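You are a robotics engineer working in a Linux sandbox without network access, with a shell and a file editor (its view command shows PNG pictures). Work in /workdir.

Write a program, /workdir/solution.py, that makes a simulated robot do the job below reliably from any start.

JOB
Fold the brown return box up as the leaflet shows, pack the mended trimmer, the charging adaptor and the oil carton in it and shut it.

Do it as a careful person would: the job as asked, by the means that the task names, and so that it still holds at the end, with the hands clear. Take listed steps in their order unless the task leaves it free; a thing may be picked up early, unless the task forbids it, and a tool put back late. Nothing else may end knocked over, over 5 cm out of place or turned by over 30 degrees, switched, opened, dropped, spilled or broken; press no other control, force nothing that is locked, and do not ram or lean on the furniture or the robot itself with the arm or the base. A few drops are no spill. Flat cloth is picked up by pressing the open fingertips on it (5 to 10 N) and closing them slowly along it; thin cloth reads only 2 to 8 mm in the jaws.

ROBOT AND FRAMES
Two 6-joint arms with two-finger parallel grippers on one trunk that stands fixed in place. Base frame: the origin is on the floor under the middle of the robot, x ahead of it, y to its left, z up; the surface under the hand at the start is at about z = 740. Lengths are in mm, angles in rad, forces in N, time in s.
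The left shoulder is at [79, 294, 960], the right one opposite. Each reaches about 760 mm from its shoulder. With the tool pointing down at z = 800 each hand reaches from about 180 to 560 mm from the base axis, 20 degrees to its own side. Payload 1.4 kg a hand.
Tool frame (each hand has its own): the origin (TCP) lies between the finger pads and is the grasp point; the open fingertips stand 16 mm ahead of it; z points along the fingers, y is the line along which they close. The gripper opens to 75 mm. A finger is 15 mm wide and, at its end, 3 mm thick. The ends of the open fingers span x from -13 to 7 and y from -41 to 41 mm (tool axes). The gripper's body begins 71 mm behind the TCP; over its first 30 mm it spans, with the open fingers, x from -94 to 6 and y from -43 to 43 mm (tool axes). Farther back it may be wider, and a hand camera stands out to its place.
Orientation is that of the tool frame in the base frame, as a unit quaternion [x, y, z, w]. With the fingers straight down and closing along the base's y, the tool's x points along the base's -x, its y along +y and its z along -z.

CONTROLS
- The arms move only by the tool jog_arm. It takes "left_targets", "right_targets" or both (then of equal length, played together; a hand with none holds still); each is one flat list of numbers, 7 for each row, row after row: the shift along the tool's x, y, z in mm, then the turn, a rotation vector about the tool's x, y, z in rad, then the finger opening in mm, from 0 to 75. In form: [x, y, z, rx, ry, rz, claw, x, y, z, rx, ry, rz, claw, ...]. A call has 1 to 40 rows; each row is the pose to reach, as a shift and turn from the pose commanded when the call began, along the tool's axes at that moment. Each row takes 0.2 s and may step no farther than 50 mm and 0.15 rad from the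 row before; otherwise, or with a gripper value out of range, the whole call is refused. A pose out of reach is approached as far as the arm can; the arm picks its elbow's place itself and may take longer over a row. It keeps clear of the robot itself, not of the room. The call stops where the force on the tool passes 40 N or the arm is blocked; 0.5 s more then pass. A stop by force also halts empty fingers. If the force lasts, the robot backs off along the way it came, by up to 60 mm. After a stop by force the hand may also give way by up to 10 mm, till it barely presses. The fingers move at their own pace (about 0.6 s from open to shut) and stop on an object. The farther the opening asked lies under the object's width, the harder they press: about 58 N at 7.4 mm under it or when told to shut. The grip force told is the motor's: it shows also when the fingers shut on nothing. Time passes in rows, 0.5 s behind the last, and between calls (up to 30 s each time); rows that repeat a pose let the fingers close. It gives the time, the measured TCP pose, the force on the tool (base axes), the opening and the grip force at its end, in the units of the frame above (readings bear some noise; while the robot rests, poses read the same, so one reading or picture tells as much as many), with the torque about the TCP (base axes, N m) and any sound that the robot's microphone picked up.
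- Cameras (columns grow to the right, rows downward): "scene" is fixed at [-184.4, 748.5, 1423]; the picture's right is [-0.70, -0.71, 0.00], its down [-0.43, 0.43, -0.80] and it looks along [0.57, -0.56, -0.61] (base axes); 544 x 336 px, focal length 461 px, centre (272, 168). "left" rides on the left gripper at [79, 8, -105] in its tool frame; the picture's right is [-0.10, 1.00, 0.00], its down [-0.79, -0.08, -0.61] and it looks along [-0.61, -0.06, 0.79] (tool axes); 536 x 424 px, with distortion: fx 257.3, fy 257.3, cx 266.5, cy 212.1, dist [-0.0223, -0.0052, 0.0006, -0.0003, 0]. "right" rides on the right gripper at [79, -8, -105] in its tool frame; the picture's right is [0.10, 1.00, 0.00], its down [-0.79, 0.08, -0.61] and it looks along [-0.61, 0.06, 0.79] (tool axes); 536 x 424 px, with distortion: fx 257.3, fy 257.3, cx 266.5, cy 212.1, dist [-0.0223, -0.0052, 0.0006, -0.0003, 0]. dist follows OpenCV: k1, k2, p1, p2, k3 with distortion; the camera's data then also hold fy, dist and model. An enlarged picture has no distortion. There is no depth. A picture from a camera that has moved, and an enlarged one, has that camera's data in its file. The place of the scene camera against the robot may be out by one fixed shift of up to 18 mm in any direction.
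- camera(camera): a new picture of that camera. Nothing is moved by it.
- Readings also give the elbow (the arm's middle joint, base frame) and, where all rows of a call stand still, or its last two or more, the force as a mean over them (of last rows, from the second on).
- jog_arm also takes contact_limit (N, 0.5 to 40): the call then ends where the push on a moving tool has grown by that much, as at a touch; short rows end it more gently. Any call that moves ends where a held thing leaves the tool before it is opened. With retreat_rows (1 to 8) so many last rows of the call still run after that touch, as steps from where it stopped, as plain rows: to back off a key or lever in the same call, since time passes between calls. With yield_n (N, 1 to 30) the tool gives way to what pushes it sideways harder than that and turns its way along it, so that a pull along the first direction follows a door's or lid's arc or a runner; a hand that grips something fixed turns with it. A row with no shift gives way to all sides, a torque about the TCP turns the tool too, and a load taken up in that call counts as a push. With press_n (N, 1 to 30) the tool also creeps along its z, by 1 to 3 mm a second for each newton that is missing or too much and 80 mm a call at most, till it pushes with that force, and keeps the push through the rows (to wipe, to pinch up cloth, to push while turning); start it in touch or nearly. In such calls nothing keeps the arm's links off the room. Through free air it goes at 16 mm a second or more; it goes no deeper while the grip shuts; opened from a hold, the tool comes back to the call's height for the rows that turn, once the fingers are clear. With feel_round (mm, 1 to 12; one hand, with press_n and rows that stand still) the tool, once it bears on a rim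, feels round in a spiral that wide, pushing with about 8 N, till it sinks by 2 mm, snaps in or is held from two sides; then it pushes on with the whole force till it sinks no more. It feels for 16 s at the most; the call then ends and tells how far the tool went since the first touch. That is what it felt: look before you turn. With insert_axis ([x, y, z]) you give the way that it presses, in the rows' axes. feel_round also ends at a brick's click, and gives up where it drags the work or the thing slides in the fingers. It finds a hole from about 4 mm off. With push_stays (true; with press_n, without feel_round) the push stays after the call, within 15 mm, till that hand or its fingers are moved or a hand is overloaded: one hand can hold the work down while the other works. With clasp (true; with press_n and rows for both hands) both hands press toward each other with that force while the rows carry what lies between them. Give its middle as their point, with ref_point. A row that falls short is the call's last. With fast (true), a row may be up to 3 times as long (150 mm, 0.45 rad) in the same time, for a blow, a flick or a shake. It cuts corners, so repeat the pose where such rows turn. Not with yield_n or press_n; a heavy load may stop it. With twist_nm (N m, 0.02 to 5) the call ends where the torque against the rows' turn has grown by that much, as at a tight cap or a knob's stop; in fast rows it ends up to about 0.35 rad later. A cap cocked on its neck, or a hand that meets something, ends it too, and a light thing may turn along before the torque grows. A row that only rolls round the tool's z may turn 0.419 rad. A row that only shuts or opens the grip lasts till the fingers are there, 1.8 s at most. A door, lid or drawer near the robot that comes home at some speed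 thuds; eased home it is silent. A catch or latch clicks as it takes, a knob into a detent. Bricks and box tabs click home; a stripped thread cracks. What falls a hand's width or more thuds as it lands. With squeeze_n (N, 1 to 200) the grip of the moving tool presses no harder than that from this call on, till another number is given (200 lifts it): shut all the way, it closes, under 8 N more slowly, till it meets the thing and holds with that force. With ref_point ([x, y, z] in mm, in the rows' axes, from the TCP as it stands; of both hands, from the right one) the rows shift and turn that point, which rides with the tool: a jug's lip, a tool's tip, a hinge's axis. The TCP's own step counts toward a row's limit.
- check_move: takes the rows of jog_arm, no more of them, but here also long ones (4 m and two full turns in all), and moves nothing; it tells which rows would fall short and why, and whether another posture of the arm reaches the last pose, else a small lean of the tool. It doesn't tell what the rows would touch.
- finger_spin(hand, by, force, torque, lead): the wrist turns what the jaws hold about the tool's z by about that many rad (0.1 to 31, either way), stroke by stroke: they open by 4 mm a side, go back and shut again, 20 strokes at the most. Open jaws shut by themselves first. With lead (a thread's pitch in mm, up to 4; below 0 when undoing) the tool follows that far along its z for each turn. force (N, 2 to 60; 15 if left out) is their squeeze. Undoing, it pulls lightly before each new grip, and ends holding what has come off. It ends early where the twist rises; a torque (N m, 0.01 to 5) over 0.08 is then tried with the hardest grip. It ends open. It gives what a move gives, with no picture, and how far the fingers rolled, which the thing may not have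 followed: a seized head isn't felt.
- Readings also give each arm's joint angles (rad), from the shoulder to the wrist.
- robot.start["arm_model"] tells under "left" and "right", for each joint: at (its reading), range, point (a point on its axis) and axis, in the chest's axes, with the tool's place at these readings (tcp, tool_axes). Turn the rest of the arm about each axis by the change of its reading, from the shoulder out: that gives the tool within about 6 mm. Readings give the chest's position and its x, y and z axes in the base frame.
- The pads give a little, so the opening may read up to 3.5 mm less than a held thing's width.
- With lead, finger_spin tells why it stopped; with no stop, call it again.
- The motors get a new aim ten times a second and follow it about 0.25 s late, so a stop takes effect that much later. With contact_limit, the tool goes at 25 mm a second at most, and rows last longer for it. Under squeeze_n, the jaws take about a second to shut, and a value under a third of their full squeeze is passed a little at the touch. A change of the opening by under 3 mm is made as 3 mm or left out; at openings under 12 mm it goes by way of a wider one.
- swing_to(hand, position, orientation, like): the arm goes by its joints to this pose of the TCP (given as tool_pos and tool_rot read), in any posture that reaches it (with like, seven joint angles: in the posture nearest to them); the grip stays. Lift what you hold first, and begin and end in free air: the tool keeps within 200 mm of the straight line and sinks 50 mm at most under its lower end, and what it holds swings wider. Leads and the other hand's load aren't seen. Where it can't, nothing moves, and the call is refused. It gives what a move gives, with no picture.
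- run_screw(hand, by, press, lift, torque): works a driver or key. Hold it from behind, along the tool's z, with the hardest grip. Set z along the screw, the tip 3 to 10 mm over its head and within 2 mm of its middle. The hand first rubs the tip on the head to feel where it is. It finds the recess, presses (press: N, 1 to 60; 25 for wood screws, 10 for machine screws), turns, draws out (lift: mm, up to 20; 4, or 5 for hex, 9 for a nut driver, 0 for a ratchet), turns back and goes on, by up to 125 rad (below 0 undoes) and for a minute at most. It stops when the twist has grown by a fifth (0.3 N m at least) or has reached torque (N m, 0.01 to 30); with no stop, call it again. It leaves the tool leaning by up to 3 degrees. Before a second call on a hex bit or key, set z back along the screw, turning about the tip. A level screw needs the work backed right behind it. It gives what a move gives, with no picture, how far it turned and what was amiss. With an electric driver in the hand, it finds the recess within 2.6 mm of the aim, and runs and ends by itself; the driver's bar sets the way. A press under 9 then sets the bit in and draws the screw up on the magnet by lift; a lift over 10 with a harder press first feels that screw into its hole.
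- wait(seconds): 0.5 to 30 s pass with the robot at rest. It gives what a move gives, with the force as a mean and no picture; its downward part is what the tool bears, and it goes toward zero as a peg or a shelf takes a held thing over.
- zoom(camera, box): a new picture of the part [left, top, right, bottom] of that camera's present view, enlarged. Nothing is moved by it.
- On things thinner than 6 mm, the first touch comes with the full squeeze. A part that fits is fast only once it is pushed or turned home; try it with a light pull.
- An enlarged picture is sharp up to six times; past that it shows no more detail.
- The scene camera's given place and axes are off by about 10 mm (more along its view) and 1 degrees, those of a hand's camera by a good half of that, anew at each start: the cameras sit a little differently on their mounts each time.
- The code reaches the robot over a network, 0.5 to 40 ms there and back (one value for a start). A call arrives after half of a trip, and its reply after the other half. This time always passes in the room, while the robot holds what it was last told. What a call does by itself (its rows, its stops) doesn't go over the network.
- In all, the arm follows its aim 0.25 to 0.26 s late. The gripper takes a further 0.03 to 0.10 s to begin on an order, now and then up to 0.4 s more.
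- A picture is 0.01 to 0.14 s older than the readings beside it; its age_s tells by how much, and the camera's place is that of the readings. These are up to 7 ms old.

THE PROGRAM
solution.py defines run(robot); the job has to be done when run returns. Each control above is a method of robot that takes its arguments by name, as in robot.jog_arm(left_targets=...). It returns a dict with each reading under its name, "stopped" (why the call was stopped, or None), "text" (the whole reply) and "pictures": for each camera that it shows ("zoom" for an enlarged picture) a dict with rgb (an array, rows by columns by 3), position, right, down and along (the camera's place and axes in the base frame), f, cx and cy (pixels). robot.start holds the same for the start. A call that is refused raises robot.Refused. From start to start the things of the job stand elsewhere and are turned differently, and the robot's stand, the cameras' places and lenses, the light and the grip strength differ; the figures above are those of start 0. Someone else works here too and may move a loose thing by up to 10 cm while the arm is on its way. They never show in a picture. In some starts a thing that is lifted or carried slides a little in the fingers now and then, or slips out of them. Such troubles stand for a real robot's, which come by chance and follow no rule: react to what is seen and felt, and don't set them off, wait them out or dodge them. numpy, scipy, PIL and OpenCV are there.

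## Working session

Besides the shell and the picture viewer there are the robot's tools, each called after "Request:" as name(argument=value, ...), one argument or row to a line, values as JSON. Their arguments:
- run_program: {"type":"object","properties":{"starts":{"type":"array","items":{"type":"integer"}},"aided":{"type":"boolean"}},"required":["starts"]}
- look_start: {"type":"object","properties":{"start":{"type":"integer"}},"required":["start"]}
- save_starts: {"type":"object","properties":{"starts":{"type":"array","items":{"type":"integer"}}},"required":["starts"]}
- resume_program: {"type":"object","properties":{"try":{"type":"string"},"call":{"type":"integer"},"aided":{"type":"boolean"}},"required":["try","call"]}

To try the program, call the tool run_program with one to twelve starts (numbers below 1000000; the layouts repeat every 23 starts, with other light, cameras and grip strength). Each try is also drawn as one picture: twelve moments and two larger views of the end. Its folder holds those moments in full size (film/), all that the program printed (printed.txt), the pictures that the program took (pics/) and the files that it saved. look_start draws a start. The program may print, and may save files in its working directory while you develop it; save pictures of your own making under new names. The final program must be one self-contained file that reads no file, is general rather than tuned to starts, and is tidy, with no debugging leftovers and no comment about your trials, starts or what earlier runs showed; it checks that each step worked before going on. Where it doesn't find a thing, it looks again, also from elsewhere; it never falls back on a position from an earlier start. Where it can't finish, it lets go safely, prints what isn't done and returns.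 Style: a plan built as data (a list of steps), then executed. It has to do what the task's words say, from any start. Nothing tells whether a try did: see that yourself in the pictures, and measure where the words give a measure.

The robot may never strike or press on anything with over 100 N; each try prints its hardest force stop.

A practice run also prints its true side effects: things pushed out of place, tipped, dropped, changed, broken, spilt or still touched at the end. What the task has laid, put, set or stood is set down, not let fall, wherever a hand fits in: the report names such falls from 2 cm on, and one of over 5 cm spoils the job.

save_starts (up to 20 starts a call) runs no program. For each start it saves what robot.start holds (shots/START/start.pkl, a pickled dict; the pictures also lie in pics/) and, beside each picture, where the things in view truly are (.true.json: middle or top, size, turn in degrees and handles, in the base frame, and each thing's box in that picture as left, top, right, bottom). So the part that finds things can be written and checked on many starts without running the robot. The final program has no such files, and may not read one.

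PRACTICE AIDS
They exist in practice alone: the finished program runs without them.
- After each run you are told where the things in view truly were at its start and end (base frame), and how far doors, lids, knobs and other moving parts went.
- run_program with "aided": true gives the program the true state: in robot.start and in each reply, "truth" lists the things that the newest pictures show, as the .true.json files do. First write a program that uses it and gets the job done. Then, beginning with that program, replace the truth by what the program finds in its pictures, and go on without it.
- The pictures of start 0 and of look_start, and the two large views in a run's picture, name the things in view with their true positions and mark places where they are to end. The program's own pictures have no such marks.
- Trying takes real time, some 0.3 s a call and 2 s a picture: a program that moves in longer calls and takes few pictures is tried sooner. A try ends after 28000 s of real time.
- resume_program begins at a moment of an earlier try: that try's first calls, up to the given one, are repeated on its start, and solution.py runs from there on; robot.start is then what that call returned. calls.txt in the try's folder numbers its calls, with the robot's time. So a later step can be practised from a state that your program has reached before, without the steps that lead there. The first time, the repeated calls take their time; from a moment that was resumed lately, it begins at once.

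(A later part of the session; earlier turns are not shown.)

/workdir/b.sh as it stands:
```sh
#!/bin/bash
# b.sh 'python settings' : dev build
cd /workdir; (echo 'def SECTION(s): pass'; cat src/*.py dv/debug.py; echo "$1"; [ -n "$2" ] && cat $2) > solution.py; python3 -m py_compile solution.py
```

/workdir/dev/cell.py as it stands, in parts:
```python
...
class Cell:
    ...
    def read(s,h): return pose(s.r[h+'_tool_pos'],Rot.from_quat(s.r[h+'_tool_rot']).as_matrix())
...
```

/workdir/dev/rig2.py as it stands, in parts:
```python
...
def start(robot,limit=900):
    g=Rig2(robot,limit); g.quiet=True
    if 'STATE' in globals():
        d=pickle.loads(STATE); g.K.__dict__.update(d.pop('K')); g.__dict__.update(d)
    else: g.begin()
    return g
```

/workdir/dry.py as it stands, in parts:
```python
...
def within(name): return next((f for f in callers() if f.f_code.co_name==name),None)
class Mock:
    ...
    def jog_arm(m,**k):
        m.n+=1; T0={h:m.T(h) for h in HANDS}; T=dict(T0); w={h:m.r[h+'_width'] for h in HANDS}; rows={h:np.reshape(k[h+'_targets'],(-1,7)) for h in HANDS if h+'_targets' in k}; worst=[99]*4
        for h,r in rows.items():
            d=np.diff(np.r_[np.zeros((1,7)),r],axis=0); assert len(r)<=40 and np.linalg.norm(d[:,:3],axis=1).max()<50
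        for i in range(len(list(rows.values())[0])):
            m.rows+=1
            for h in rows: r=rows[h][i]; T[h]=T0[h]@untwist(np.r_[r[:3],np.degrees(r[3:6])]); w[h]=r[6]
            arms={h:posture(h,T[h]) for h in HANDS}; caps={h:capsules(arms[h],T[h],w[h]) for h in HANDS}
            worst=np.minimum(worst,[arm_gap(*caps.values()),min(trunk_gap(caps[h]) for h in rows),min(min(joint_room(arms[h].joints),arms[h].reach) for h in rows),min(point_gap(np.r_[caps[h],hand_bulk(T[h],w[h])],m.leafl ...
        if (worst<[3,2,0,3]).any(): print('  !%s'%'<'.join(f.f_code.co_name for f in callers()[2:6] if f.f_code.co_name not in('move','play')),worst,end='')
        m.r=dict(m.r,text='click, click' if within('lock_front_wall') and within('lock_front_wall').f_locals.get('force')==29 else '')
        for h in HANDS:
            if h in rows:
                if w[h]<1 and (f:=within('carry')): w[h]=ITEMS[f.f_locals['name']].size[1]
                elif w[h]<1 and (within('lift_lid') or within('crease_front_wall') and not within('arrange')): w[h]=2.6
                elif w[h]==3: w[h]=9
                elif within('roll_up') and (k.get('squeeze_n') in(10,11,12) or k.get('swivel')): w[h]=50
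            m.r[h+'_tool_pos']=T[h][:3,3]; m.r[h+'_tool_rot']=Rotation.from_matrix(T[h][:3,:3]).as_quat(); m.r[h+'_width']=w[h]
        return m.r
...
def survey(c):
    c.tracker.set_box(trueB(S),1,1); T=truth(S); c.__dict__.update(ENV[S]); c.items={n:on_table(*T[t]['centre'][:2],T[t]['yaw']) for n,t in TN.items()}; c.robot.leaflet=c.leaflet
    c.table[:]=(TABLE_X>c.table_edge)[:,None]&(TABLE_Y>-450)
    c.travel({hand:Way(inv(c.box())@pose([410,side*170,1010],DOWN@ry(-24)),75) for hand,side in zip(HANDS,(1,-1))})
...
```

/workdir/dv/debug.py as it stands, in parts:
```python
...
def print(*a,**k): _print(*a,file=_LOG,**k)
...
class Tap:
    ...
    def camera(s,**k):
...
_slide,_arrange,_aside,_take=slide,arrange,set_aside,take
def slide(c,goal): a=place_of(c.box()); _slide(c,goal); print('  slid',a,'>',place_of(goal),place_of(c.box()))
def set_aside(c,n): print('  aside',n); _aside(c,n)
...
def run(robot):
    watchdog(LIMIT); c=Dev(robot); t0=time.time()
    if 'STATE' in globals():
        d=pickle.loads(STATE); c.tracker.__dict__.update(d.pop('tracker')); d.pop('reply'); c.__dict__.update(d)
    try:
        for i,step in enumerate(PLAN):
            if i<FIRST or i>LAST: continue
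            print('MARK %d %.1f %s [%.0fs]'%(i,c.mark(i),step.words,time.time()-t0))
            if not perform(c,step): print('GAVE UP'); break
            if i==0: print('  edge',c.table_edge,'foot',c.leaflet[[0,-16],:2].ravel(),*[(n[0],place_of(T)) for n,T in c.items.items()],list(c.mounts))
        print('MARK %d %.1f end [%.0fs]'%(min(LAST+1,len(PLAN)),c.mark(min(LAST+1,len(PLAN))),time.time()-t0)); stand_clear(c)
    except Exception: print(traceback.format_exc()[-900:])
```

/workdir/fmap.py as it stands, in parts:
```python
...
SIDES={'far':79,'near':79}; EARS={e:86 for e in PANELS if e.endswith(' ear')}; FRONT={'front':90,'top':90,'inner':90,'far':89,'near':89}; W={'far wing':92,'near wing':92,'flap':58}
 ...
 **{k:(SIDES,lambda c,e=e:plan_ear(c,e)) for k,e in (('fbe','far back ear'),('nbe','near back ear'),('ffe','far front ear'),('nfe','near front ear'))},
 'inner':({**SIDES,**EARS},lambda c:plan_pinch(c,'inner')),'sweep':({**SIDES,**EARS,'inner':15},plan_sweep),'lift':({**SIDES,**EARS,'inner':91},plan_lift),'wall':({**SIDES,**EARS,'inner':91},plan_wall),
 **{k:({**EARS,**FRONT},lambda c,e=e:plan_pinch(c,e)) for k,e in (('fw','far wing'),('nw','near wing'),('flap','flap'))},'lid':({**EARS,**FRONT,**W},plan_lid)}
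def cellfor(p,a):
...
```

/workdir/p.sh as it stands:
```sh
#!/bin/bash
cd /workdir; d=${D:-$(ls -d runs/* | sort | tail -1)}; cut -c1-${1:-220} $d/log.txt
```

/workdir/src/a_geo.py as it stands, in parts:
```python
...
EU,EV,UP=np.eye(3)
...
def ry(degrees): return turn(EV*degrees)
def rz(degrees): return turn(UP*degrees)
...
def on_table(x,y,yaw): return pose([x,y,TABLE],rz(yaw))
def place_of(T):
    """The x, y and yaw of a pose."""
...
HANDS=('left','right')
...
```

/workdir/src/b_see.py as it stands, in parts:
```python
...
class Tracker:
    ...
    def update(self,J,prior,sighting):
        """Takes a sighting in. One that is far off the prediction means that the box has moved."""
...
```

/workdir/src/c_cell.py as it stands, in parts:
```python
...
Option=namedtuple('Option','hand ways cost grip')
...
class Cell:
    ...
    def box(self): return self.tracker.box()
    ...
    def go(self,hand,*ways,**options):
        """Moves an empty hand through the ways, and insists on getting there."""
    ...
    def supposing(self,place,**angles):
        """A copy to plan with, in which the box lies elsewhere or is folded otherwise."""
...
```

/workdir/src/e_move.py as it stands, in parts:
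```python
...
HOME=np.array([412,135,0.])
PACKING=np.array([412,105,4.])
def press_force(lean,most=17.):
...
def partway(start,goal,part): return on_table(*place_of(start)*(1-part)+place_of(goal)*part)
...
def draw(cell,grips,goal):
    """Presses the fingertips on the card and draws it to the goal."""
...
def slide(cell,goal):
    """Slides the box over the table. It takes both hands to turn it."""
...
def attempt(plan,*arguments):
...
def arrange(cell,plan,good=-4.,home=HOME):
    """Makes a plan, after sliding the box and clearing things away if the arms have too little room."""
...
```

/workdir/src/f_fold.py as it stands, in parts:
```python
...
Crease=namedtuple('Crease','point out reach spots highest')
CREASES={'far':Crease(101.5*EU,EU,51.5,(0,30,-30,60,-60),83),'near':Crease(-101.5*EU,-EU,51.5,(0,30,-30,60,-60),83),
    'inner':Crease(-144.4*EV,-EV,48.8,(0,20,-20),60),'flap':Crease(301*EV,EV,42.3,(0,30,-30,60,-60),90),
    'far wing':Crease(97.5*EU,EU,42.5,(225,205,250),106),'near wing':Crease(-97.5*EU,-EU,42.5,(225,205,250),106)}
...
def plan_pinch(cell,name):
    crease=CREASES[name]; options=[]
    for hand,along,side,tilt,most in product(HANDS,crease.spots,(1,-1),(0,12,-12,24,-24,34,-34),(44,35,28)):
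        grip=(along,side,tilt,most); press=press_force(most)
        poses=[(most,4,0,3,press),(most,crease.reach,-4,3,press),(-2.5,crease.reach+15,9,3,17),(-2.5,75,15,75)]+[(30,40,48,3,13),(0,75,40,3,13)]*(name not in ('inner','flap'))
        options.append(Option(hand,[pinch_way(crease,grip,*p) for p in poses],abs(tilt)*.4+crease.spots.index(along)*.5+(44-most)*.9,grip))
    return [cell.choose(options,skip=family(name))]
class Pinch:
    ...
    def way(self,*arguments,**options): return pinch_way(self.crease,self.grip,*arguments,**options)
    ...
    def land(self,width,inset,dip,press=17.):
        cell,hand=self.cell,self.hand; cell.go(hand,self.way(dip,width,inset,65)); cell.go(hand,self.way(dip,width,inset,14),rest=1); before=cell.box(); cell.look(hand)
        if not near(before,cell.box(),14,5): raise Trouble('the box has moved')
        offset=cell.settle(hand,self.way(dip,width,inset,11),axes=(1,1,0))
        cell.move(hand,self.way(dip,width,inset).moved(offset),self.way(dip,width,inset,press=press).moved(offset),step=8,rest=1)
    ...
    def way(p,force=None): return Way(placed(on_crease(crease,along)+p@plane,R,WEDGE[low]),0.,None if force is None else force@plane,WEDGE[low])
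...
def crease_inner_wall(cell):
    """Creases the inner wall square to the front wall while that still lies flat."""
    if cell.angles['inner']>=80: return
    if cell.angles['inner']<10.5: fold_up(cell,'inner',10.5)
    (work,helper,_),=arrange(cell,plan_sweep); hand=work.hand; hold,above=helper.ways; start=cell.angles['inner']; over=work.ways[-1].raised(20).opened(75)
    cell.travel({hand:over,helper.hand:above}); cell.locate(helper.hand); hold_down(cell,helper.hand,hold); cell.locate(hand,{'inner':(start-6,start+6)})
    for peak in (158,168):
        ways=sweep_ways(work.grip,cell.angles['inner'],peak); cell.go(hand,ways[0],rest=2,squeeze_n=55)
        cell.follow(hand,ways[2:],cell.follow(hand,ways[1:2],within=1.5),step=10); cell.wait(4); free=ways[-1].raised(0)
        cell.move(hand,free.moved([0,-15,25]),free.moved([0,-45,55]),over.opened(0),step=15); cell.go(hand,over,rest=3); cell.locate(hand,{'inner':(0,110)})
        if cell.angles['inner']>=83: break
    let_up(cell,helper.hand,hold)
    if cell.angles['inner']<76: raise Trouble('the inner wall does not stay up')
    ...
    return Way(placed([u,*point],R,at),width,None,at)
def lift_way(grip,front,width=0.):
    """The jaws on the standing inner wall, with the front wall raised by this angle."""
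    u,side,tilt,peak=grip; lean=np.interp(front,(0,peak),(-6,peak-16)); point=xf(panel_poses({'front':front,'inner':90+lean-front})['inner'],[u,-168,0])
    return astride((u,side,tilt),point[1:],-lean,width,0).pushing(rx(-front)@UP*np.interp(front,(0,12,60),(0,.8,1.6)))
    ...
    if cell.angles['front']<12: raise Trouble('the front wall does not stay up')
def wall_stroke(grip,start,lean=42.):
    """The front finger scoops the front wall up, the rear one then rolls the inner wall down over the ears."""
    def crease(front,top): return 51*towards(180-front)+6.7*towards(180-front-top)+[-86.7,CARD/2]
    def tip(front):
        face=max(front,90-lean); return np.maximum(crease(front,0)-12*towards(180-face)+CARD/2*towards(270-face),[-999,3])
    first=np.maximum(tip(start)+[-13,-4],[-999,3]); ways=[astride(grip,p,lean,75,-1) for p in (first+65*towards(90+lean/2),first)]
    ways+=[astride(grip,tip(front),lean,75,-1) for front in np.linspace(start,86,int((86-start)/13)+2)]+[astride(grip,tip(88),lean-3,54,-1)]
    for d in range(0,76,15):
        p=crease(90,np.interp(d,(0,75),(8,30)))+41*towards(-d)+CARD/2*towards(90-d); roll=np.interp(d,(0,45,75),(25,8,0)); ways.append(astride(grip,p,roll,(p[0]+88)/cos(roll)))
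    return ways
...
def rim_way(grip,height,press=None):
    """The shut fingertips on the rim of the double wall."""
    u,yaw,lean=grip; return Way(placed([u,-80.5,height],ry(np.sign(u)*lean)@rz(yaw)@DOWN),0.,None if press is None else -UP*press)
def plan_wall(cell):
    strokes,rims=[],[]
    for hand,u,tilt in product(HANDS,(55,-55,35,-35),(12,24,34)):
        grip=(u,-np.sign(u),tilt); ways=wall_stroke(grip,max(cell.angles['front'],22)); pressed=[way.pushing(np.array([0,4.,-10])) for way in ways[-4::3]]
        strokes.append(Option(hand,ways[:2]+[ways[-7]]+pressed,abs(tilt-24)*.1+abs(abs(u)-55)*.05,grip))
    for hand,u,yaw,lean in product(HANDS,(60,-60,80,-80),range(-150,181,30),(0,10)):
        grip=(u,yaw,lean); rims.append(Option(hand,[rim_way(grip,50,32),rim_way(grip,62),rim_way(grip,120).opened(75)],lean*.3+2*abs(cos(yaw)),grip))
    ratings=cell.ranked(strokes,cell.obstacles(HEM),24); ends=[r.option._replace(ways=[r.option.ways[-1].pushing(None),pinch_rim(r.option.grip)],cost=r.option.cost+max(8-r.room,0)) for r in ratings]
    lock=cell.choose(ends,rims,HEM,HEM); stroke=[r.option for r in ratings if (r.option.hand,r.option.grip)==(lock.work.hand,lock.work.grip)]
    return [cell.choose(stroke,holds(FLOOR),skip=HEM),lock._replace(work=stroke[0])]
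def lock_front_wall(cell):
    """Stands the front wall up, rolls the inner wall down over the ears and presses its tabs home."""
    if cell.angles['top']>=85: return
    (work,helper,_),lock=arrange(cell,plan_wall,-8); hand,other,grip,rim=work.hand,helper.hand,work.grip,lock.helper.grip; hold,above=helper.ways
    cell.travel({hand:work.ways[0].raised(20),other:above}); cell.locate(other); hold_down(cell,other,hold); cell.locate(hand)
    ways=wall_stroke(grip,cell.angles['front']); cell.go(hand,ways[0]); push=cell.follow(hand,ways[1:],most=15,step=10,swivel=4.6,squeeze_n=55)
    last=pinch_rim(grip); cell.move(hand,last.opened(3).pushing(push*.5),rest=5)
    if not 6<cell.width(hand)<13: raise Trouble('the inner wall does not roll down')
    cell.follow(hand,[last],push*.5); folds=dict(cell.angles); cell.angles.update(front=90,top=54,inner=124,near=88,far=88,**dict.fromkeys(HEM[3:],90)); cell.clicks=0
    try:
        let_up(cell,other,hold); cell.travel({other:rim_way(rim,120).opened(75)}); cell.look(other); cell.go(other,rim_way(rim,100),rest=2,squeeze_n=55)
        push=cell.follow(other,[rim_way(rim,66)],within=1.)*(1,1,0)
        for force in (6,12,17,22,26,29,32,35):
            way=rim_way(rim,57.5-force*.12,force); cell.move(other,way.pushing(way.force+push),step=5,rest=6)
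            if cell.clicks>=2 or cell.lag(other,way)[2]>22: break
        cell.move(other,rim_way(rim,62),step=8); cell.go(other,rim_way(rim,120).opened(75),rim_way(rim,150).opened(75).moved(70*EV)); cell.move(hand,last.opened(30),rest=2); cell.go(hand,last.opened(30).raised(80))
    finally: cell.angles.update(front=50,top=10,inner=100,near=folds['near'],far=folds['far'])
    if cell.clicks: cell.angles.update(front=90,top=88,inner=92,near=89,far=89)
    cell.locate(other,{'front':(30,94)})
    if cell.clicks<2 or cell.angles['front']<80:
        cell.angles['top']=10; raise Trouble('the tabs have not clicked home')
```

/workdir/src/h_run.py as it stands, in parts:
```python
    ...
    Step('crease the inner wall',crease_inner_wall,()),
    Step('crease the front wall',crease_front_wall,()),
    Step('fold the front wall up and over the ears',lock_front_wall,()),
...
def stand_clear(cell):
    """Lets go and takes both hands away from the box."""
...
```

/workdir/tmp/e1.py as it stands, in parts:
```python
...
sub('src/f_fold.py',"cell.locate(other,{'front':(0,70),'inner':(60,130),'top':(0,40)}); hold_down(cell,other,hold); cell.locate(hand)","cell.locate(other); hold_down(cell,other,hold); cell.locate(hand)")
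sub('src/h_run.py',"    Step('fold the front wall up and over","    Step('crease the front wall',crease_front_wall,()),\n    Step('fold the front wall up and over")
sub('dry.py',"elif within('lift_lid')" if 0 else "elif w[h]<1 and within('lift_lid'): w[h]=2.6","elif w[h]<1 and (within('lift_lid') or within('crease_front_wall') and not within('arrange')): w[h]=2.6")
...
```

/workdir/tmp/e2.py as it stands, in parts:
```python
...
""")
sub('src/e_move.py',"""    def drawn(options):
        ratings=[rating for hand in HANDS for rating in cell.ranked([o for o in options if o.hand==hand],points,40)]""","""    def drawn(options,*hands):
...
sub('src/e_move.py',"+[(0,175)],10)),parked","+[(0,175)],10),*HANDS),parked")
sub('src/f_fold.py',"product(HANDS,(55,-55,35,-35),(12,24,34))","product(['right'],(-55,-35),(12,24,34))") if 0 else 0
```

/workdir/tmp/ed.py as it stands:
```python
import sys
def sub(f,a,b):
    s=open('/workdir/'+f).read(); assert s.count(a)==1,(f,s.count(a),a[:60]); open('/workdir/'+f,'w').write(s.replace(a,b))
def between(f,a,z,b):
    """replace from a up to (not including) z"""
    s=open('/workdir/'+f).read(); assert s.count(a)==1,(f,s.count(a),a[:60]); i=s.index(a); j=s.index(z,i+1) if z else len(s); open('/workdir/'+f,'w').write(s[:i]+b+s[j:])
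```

```bash
cd /workdir; cat > tmp/e3.py <<'E'
from ed import *
between('src/f_fold.py','def lift_way(','def wall_stroke(','')
sub('src/h_run.py',"crease_front_wall,()),","fold_up,('front',13)),")
sub('src/f_fold.py',"    'inner':Crease(","    'front':Crease(-86.7*EV,-EV,59.,(-15,15,0),60),'inner':Crease(")
sub('src/f_fold.py',"(name not in ('inner','flap'))","(name not in ('front','inner','flap'))")
sub('src/f_fold.py',"cell,hand=self.cell,self.hand; cell.go(hand,self.way(dip,width,inset,65)); cell.go(hand,self.way(dip,width,inset,14),rest=1); before","cell,hand=self.cell,self.hand; clear=inset-14*(self.name=='front')\n        cell.go(hand,self.way(dip,width,clear,65)); cell.go(hand,self.way(dip,width,clear,14),rest=1); before")
sub('src/f_fold.py',"""    for hand,u,tilt in product(HANDS,(55,-55,35,-35),(12,24,34)):
        grip=(u,-np.sign(u),tilt);""","""    for u,tilt in product((-55,-45,-35),(12,18,24,29,34)):
        grip=(u,1,tilt);""")
sub('src/f_fold.py',"strokes.append(Option(hand,","strokes.append(Option('right',")
sub('src/f_fold.py',"for hand,u,yaw,lean in product(HANDS,(60,-60,80,-80),range(-150,181,30),(0,10)):","for u,yaw,lean in product((60,80),range(-165,181,15),(0,10)):")
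sub('src/f_fold.py',"rims.append(Option(hand,","rims.append(Option('left',")
sub('src/f_fold.py',"ry(np.sign(u)*lean)@rz(yaw)","ry(lean)@rz(yaw)")
sub('src/f_fold.py',"if (r.option.hand,r.option.grip)==(lock.work.hand,lock.work.grip)]","if r.option.grip==lock.work.grip]")
sub('fmap.py',"'lift':({**SIDES,**EARS,'inner':91},plan_lift)","'front':({**SIDES,**EARS,'inner':91},lambda c:plan_pinch(c,'front'))")
sub('dry.py'," or within('crease_front_wall') and not within('arrange')","")
sub('dry.py',"or k.get('swivel')): w[h]=50","or k.get('swivel')): w[h]=58")
E
PYTHONPATH=tmp python3 tmp/e3.py; time timeout 100 python3 fmap.py front,wall [392,412] [105,135,165,195] [-6,6] -v | cut -c1-250
```

```text
               front wall  
 392  105  -6  l  8  [['13', -15, -1, 0, 44], ['13']]r -5  [['2', -45, 1, 24], ['2', (0, 60), 30, 0], ['-4', -45, 1, 24], ['-4', 80, 75, 0]]
 392  105   6  l  8  [['13', -15, -1, 0, 44], ['13']]r  2  [['8', -55, 1, 24], ['8', (0, 60), 30, 0], ['3', -55, 1, 24], ['3', 80, 60, 0]]
 392  135  -6  l  8  [['13', -15, -1, 0, 44], ['13']]r -3  [['1', -35, 1, 29], ['1', (0, 60), 0, 0], ['3', -35, 1, 29], ['3', 80, 45, 0]]
 392  135   6  l  8  [['13', -15, -1, 0, 44], ['13']]r  5  [['8', -55, 1, 24], ['8', (0, 60), 30, 0], ['11', -55, 1, 24], ['11', 80, 45, 0]]
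 392  165  -6  l  8  [['13', -15, -1, 0, 44], ['13']]r  2  [['5', -55, 1, 18], ['5', (0, 60), 30, 0], ['3', -55, 1, 18], ['3', 80, 60, 0]]
 392  165   6  l  8  [['13', -15, -1, 0, 44], ['13']]r  5  [['8', -55, 1, 24], ['8', (0, 60), 30, 0], ['13', -55, 1, 24], ['13', 80, 45, 0]]
 392  195  -6  l  8  [['13', -15, -1, 0, 44], ['13']]r  1  [['4', -55, 1, 18], ['4', (0, 60), 30, 0], ['5', -55, 1, 18], ['5', 80, 60, 0]]
 392  195   6  l  8  [['13', -15, -1, 0, 44], ['13']]r  4  [['6', -55, 1, 24], ['6', (0, 60), 30, 0], ['10', -55, 1, 24], ['10', 80, 45, 0]]
 412  105  -6  l  8  [['13', -15, -1, 0, 44], ['13']]r -7  [['3', -45, 1, 29], ['3', (0, 60), 0, 0], ['-5', -45, 1, 29], ['-5', 80, 75, 0]]
 412  105   6  l  8  [['13', -15, -1, 0, 44], ['13']]r  2  [['11', -55, 1, 29], ['11', (0, 45), -120, 36], ['3', -55, 1, 29], ['3', 80, 75, 0]]
 412  135  -6  l  8  [['13', -15, -1, 0, 44], ['13']]r -4  [['6', -55, 1, 24], ['6', (0, 60), 0, 0], ['-4', -55, 1, 24], ['-4', 80, 90, 0]]
 412  135   6  l  8  [['13', -15, -1, 0, 44], ['13']]r  2  [['11', -55, 1, 29], ['11', (0, 45), -120, 36], ['5', -55, 1, 29], ['5', 80, 60, 0]]
 412  165  -6  l  8  [['13', -15, -1, 0, 44], ['13']]r -0  [['6', -55, 1, 24], ['6', (0, 60), 0, 0], ['0', -55, 1, 24], ['0', 80, 75, 0]]
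 412  165   6  l  8  [['13', -15, -1, 0, 44], ['13']]r  2  [['5', -55, 1, 29], ['5', (0, 60), 0, 0], ['6', -55, 1, 29], ['6', 80, 60, 0]]
 412  195  -6  l  8  [['13', -15, -1, 0, 44], ['13']]r  2  [['6', -55, 1, 24], ['6', (0, 60), 0, 0], ['3', -55, 1, 24], ['3', 80, 60, 0]]
 412  195   6  l  8  [['13', -15, -1, 0, 44], ['13']]r  2  [['5', -55, 1, 29], ['5', (0, 60), 0, 0], ['14', -55, 1, 29], ['14', 80, 45, 0]]
real	0m12.434s
user	0m22.083s
sys	0m0.222s
```

```bash
cd /workdir; cat > tmp/e4.py <<'E'
from ed import *
sub('src/f_fold.py',"if cell.angles['inner']>=80: return","if cell.angles['inner']>=83: return")
sub('src/f_fold.py',"arrange(cell,plan_wall,-8)","arrange(cell,plan_wall,-1,WALL_PLACE)")
sub('src/e_move.py',"PACKING=np","WALL_PLACE=np.array([400,150,7.])\nPACKING=np")
between('dv/debug.py',"    if 'STATE' in globals():","    try:\n        for i,step","""    global FIRST
    if 'STATES' in globals():
        FIRST,state=STATES[min(STATES,key=lambda t:abs(t-robot.start['time']))]
        if isinstance(state,dict): c.angles.update(state); stand_clear(c); survey(c)
        else: d=pickle.loads(state); c.tracker.__dict__.update(d.pop('tracker')); d.pop('reply'); c.__dict__.update(d)
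    if 'setup' in globals(): setup(c)
""")
sub('dv/debug.py',"def slide(c,goal): a=","_draw=draw\ndef draw(c,grips,goal):\n    a=place_of(c.box()); _draw(c,grips,goal); c.robot.camera(camera='scene'); b=c.T.get('',{'centre':[0,0],'yaw':0}); print('   drew',len(grips),a,place_of(goal),'est',place_of(c.box()),'true',np.r_[b['centre'][:2],b['yaw']])\ndef slide(c,goal): a=")
E
PYTHONPATH=tmp python3 tmp/e4.py
cat > r.sh <<'E'
#!/bin/bash
# r.sh 'settings' RUN:MARK[:FIRST] ... : build with saved states
cd /workdir; s="$1"; shift
python3 - "$@" <<'P'
import sys,glob,re
S={}
for a in sys.argv[1:]:
    run,mark,*first=a.split(':'); d=glob.glob('runs/'+run.replace('_','_start'))[0]; t=float(re.search(r'MARK %s ([\d.]+)'%mark,open(d+'/log.txt').read()).group(1))
    S[t]=(int((first or [mark])[0]),open(f'{d}/state_{mark}.pkl','rb').read() if len(first)<2 else eval(first[1]))
    print(d,[l.split()[:2] for l in open(d+'/calls.txt') if l.split()[-1]=='wait' and t-.75<float(l.split()[1])<t+.2])
open('dv/_state.py','w').write('STATES='+repr(S)+'\n')
P
./b.sh "$s" dv/_state.py
E
tail -12 runs/047_start13/log.txt | cut -c1-150
./r.sh "TRACE=('lock_front_wall',); LIMIT=1500" 065_8:7:6 065_13:7:6 "047_13:wall:9:dict(front=90,top=88,inner=92,near=89,far=89,**dict.fromkeys(['near front ear','far front ear'],90),**dict.fromkeys(['near back ear','far back ear'],86))"
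```

```text
  PEEK  t759 
     r tip [-51. -76.  19.] F [0. 0. 0.] w 9.8 g 1
  NOTE t762 None ['heard: click, click']
    down 30 l tip [ 75. -75.  42.] F [ 1. -2. 28.] w 0.0 g 42
  PEEK  t762 inner=100 top=80 far=89 near=89
  PEEK  t762 
     r tip [-51. -76.  19.] F [1. 0. 1.] w 9.8 g 1
  PEEK  t767 box 402,128,1 y-2 t0 
  PEEK  t767 
  PEEK  t769 top=78
  PEEK  t769 
MARK wall 770.3
runs/065_start8 [['325', '589.6']]
runs/065_start13 [['281', '520.0']]
runs/047_start13 [['571', '770.3']]
```

Request:
resume_program(
  try="065_start13",
  call=281,
  aided=true,
)

```text
start 13: the program ran to its end; ended at 591 s after 45 calls; force stops 0; side effects: none; picture: runs/066_start13/film.png
truly, at the start (base frame, mm): brown return box middle [415.0, 76.0, 741.0], turned -4.0 degrees; mended trimmer middle [373.0, -177.0, 752.0], turned -173.0 degrees; brown return box inside top [415.0, 77.0, 743.0], turned -4.0 degrees; charging adaptor middle [474.0, -297.0, 752.0], turned 2.0 degrees; oil carton middle [589.0, -210.0, 752.0], turned 174.0 degrees; brown return box left side middle [288.0, 85.0, 741.0], turned to 0.0 degrees (shut 90.0, open 0.0); brown return box left back ear middle [296.0, 196.0, 741.0], turned to 0.0 degrees (shut 90.0, open 0.0); brown return box left front ear middle [280.0, -28.0, 741.0], turned to -0.0 degrees (shut 90.0, open 0.0); brown return box back wall middle [423.0, 188.0, 741.0], turned to -0.0 degrees (shut 90.0, open 0.0); brown return box front wall middle [407.0, -36.0, 741.0], turned to -0.0 degrees (shut 90.0, open 0.0); brown return box wall top middle [405.0, -65.0, 741.0], turned to -0.0 degrees (shut 90.0, open 0.0); brown return box inner wall middle [403.0, -93.0, 741.0], turned to -0.0 degrees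 (shut 90.0, open 0.0); brown return box right side middle [542.0, 67.0, 741.0], turned to 0.0 degrees (shut 90.0, open 0.0); brown return box left lid wing middle [314.0, 306.0, 741.0], turned to 0.0 degrees (shut 90.0, open 0.0); brown return box lid middle [430.0, 294.0, 741.0], turned to 0.0 degrees (shut 90.0, open 0.0); brown return box right back ear middle [549.0, 178.0, 741.0], turned to 0.0 degrees (shut 90.0, open 0.0)
truly, at the end (base frame, mm): brown return box middle [412.0, 77.0, 742.0], turned -4.0 degrees; mended trimmer middle [373.0, -177.0, 752.0], turned -173.0 degrees; brown return box inside top [412.0, 79.0, 743.0], turned -4.0 degrees; charging adaptor middle [474.0, -297.0, 752.0], turned 2.0 degrees; oil carton middle [589.0, -210.0, 752.0], turned 174.0 degrees; brown return box inner wall middle [404.0, -55.0, 786.0], turned to 87.0 degrees (shut 90.0, open 0.0); brown return box wall top middle [403.0, -60.0, 761.0], turned to 1.5 degrees (shut 90.0, open 0.0); brown return box front wall middle [405.0, -33.0, 751.0], turned to 20.6 degrees (shut 90.0, open 0.0); brown return box left front ear middle [329.0, -4.0, 772.0], turned to 85.2 degrees (shut 90.0, open 0.0); brown return box right front ear middle [484.0, -12.0, 772.0], turned to 87.2 degrees (shut 90.0, open 0.0); brown return box left side middle [306.0, 84.0, 767.0], turned to 78.2 degrees (shut 90.0, open 0.0); brown return box right side middle [518.0, 70.0, 767.0], turned to 79.5 degrees (shut 90.0, open 0.0); brown return box left back ear middle [339.0, 168.0, 772.0], turned to 84.6 degrees (shut 90.0, open 0.0); brown return box right back ear middle [495.0, 156.0, 772.0], turned to 87.4 degrees (shut 90.0, open 0.0); brown return box back wall middle [419.0, 189.0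, 742.0], turned to -0.0 degrees (shut 90.0, open 0.0); brown return box lid middle [426.0, 296.0, 741.0], turned to 0.0 degrees (shut 90.0, open 0.0)
truly, parts that move: brown return box left side turns from 90 (shut) to 0 (open) degrees: 0 at the start, 0 to 132.3 on the way, 78.2 at the end; brown return box left back ear turns from 90 (shut) to 0 (open) degrees: 0 at the start, 0 to 147.1 on the way, 84.6 at the end; brown return box left front ear turns from 90 (shut) to 0 (open) degrees: -0 at the start, -0 to 147.9 on the way, 85.2 at the end; brown return box back wall turns from 90 (shut) to 0 (open) degrees: -0 at the start, -0.3 to 0.7 on the way, -0 at the end; brown return box front wall turns from 90 (shut) to 0 (open) degrees: -0 at the start, -0.2 to 46 on the way, 20.6 at the end; brown return box wall top turns from 90 (shut) to 0 (open) degrees: -0 at the start, -0.5 to 13.2 on the way, 1.5 at the end; brown return box inner wall turns from 90 (shut) to 0 (open) degrees: -0 at the start, -0 to 147.9 on the way, 87 at the end; brown return box right side turns from 90 (shut) to 0 (open) degrees: 0 at the start, 0 to 135.3 on the way, 79.5 at the end
```

```bash
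cd /workdir; d=$(ls -d runs/* | tail -1); echo $d; cut -c1-170 $d/log.txt
```

```text
runs/066_start13
MARK 6 521.0 crease the inner wall [1s]
  plan [413.  76.  -3.] r[-20|(0,25),0,20]20
  #2 crease_inner_wall r inner 78(76) 
  #3 crease_inner_wall r inner 89(87) 
MARK 7 554.5 crease the front wall [28s]
  plan [413.  76.  -4.] l[-15,-1,0,44|-]5
  #4 __init__ l front 1  84/0.70 84/0.70 24/0.12 167/0.64
  #5 land l  105/0.60 98/0.59 94/0.38
  #6 roll_up l front 21 
MARK 8 590.8 fold the front wall up and over the ears [58s]
File "solution.py", line 1253, in slide
    def slide(c,goal): a=place_of(c.box()); _slide(c,goal); print('  slid',a,'>',place_of(goal),place_of(c.box()))
                                            ~~~~~~^^^^^^^^
  File "solution.py", line 713, in slide
    stop=partway(start,end,part); plan=attempt(plan_slide,cell,stop,both) if both or can_slide(cell,stop,10) else None
                                       ~~~~~~~^^^^^^^^^^^^^^^^^^^^^^^^^^^
  File "solution.py", line 729, in attempt
    try: return plan(*arguments)
                ~~~~^^^^^^^^^^^^
  File "solution.py", line 688, in plan_slide
    floor=[(0,-115),(-55,-115)]*(cell.angles['front']<12)+[(0,-35),(-45,-35)]; front=holds([(0,-83),(-40,-83)],9,55,(90,-90)) if cell.angles['top']>=85 else holds(floor,9
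          ~~~~~~~~~~~~~~~~~~~~~^^~~~~~~~~~~~~~~~~~~~~~~~~
TypeError: can't multiply sequence by non-int of type 'numpy.bool'
```

```bash
cd /workdir; cat > tmp/e5.py <<'E'
from ed import *
sub('src/e_move.py',"floor=[(0,-115),(-55,-115)]*(cell.angles['front']<12)+[(0,-35),(-45,-35)]; front","floor=[(0,-115),(-55,-115),(0,-35),(-45,-35),(0,0)][0 if cell.angles['front']<8 else 2:]; front")
sub('src/f_fold.py',"    if cell.angles['inner']<10.5: fold_up","    if cell.angles['inner']<10.5: arrange(cell,lambda cell:plan_wall(cell.supposing(place_of(cell.box()),inner=90)),2,WALL_PLACE); fold_up")
E
PYTHONPATH=tmp python3 tmp/e5.py; grep -n "\]\*(" src/*.py | cut -c1-140; time timeout 100 python3 fmap.py inner,sweep,wall [380,400,420] [150,180] [7,14]
cat > tmp/w2.py <<'E'
import sys; sys.path.insert(0,'.'); sys.argv=['x']
from fmap import *
for p,g,a in (((413,76,-4),(400,150,7),{**SIDES,**EARS,'inner':88}),((413,76,-4),(400,150,7),{**SIDES,**EARS,'inner':88,'front':21}),((413,176,-4),(400,150,7),{**SIDES,**EARS,'inner':88,'front':48})):
    c=cellfor(p,a)
    for part,both in ((1,True),(.5,True),(1,False)):
        t=time.time(); r=attempt(plan_slide,c,partway(c.box(),on_table(*g),part),both); print(p,part,both,r and (round(r[0]),[(o.hand,o.grip) for o in r[1]]),'%.1f'%(time.time()-t))
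E
timeout 100 python3 tmp/w2.py
```

```text
src/a_geo.py:161:    caps=caps[:-2]; t=np.linspace(0,1,6)[:,None,None]; x,y,z=np.moveaxis(caps[:,:3]*(1-t)+caps[:,3:6]*t,-1,0)
src/b_see.py:110:        local=EDGE_POINT[index]+np.outer(np.where(cut_lit,-face,face),UP*CARD/2)-EDGE_NORMAL[index]*((face>0)*np.tan(np.rad
src/b_see.py:129:    edges=Edges(angles,camera[:3,3],names); rim=~edges.on_card; points,out=edges.points[rim][::2],edges.outward[rim][::2]*(
src/c_cell.py:136:                    T=bend(hand,a[hand],turns[hand]*t) if t<1 else b[hand]; height=a[hand][2,3]*(1-t)+b[hand][2,3]*t+lift*
src/e_move.py:32:    choice=cell.choose(drawn(holds([(0,50),(0,10),(-40,30)]*(not cell.packed)+[(0,175)],10),*HANDS),parked,NAMES); return c
src/f_fold.py:19:        poses=[(most,4,0,3,press),(most,crease.reach,-4,3,press),(-2.5,crease.reach+15,9,3,17),(-2.5,75,15,75)]+[(30,40,48,
               inner sweep wall  
 380  150   7  l -3  r  4  r  5  
 380  150  14  l -3  r  4  r  5  
 380  180   7  l -3  r  4  r  2  
 380  180  14  l -3  r  3  r  5  
 400  150   7  l -3  r  4  r  5  
 400  150  14  l -3  r  3  r  4  
 400  180   7  l -3  r  3  r  5  
 400  180  14  l -3  r  2  r  4  
 420  150   7  l -3  r  3  r  4  
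 420  150  14  l -3  r  2  r  4  
 420  180   7  l -3  r  2  r  4  
 420  180  14  l -3  r  2  r  4  
(413, 76, -4) 1 True (25, [('right', ((-55, -115), 120, 0)), ('left', ((0, 230), -90, 0))]) 0.6
(413, 76, -4) 0.5 True (25, [('right', ((-55, -115), 120, 0)), ('left', ((0, 230), -90, 0))]) 0.5
(413, 76, -4) 1 False (25, [('left', ((0, 50), -90, 0)), ('right', None)]) 0.4
(413, 76, -4) 1 True (25, [('right', ((-45, -35), 30, 20)), ('left', ((0, 230), -30, 0))]) 0.4
(413, 76, -4) 0.5 True (25, [('right', ((0, -35), 90, 20)), ('left', ((0, 230), -90, 0))]) 0.4
(413, 76, -4) 1 False (25, [('left', ((0, 50), -90, 0)), ('right', None)]) 0.4
(413, 176, -4) 1 True (25, [('right', ((0, -35), 30, 36)), ('left', ((0, 230), -90, 0))]) 0.3
(413, 176, -4) 0.5 True (25, [('right', ((0, -35), 30, 36)), ('left', ((0, 230), -90, 0))]) 0.3
(413, 176, -4) 1 False (25, [('left', ((0, 50), -90, 0)), ('right', None)]) 0.3
real	0m18.497s
user	0m34.388s
sys	0m0.168s
```

```bash
cd /workdir; ./r.sh "TRACE=('lock_front_wall',); LIMIT=1100" 065_8:7:6 065_13:7:6 "047_13:wall:9:dict(front=90,top=88,inner=92,near=89,far=89,**dict.fromkeys(['near front ear','far front ear'],90),**dict.fromkeys(['near back ear','far back ear'],86))"
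```

```text
runs/065_start8 [['325', '589.6']]
runs/065_start13 [['281', '520.0']]
runs/047_start13 [['571', '770.3']]
```

Request:
resume_program(
  try="065_start13",
  call=281,
  aided=true,
)

```text
start 13: the program ran to its end; ended at 870 s after 375 calls; force stops 2, the hardest at 40 N; side effects: none; picture: runs/067_start13/film.png
truly, at the start (base frame, mm): brown return box middle [415.0, 76.0, 741.0], turned -4.0 degrees; mended trimmer middle [373.0, -177.0, 752.0], turned -173.0 degrees; brown return box inside top [415.0, 77.0, 743.0], turned -4.0 degrees; charging adaptor middle [474.0, -297.0, 752.0], turned 2.0 degrees; oil carton middle [589.0, -210.0, 752.0], turned 174.0 degrees; brown return box left side middle [288.0, 85.0, 741.0], turned to 0.0 degrees (shut 90.0, open 0.0); brown return box left back ear middle [296.0, 196.0, 741.0], turned to 0.0 degrees (shut 90.0, open 0.0); brown return box left front ear middle [280.0, -28.0, 741.0], turned to -0.0 degrees (shut 90.0, open 0.0); brown return box back wall middle [423.0, 188.0, 741.0], turned to -0.0 degrees (shut 90.0, open 0.0); brown return box front wall middle [407.0, -36.0, 741.0], turned to -0.0 degrees (shut 90.0, open 0.0); brown return box wall top middle [405.0, -65.0, 741.0], turned to -0.0 degrees (shut 90.0, open 0.0); brown return box inner wall middle [403.0, -93.0, 741.0], turned to -0.0 degrees (shut 90.0, open 0.0); brown return box right side middle [542.0, 67.0, 741.0], turned to 0.0 degrees (shut 90.0, open 0.0); brown return box left lid wing middle [314.0, 306.0, 741.0], turned to 0.0 degrees (shut 90.0, open 0.0); brown return box lid middle [430.0, 294.0, 741.0], turned to 0.0 degrees (shut 90.0, open 0.0); brown return box right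 back ear middle [549.0, 178.0, 741.0], turned to 0.0 degrees (shut 90.0, open 0.0)
truly, at the end (base frame, mm): brown return box middle [411.0, 132.0, 741.0], turned 6.0 degrees; mended trimmer middle [373.0, -177.0, 752.0], turned -173.0 degrees; brown return box inside top [410.0, 134.0, 743.0], turned 6.0 degrees; charging adaptor middle [474.0, -297.0, 752.0], turned 2.0 degrees; oil carton middle [589.0, -210.0, 752.0], turned 174.0 degrees; brown return box left lid wing middle [271.0, 342.0, 742.0], turned to 0.5 degrees (shut 90.0, open 0.0); brown return box lid flap middle [377.0, 452.0, 742.0], turned to 0.1 degrees (shut 90.0, open 0.0); brown return box lid middle [388.0, 350.0, 742.0], turned to -0.1 degrees (shut 90.0, open 0.0); brown return box left back ear middle [326.0, 210.0, 770.0], turned to 83.8 degrees (shut 90.0, open 0.0); brown return box back wall middle [399.0, 244.0, 742.0], turned to 0.0 degrees (shut 90.0, open 0.0); brown return box right lid wing middle [504.0, 366.0, 742.0], turned to 0.1 degrees (shut 90.0, open 0.0); brown return box right back ear middle [477.0, 225.0, 770.0], turned to 86.7 degrees (shut 90.0, open 0.0); brown return box left side middle [307.0, 122.0, 767.0], turned to 84.2 degrees (shut 90.0, open 0.0); brown return box left front ear middle [345.0, 41.0, 770.0], turned to 88.2 degrees (shut 90.0, open 0.0); brown return box right side middle [514.0, 143.0, 767.0], turned to 84.2 degrees (shut 90.0, open 0.0); brown return box wall top middle [420.0, 40.0, 795.0], turned to 30.1 degrees (shut 90.0, open 0.0)
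truly, parts that move: brown return box left side turns from 90 (shut) to 0 (open) degrees: 0 at the start, 0 to 87.8 on the way, 84.2 at the end; brown return box left back ear turns from 90 (shut) to 0 (open) degrees: 0 at the start, 0 to 84.8 on the way, 83.8 at the end; brown return box left front ear turns from 90 (shut) to 0 (open) degrees: -0 at the start, -0 to 156.3 on the way, 88.2 at the end; brown return box back wall turns from 90 (shut) to 0 (open) degrees: -0 at the start, -0.6 to 1.3 on the way, 0 at the end; brown return box front wall turns from 90 (shut) to 0 (open) degrees: -0 at the start, -0 to 120.7 on the way, 88.9 at the end; brown return box wall top turns from 90 (shut) to 0 (open) degrees: -0 at the start, -3.2 to 56.6 on the way, 30.1 at the end; brown return box inner wall turns from 90 (shut) to 0 (open) degrees: -0 at the start, -0 to 148 on the way, 83.7 at the end; brown return box right side turns from 90 (shut) to 0 (open) degrees: 0 at the start, 0 to 87.8 on the way, 84.2 at the end
```

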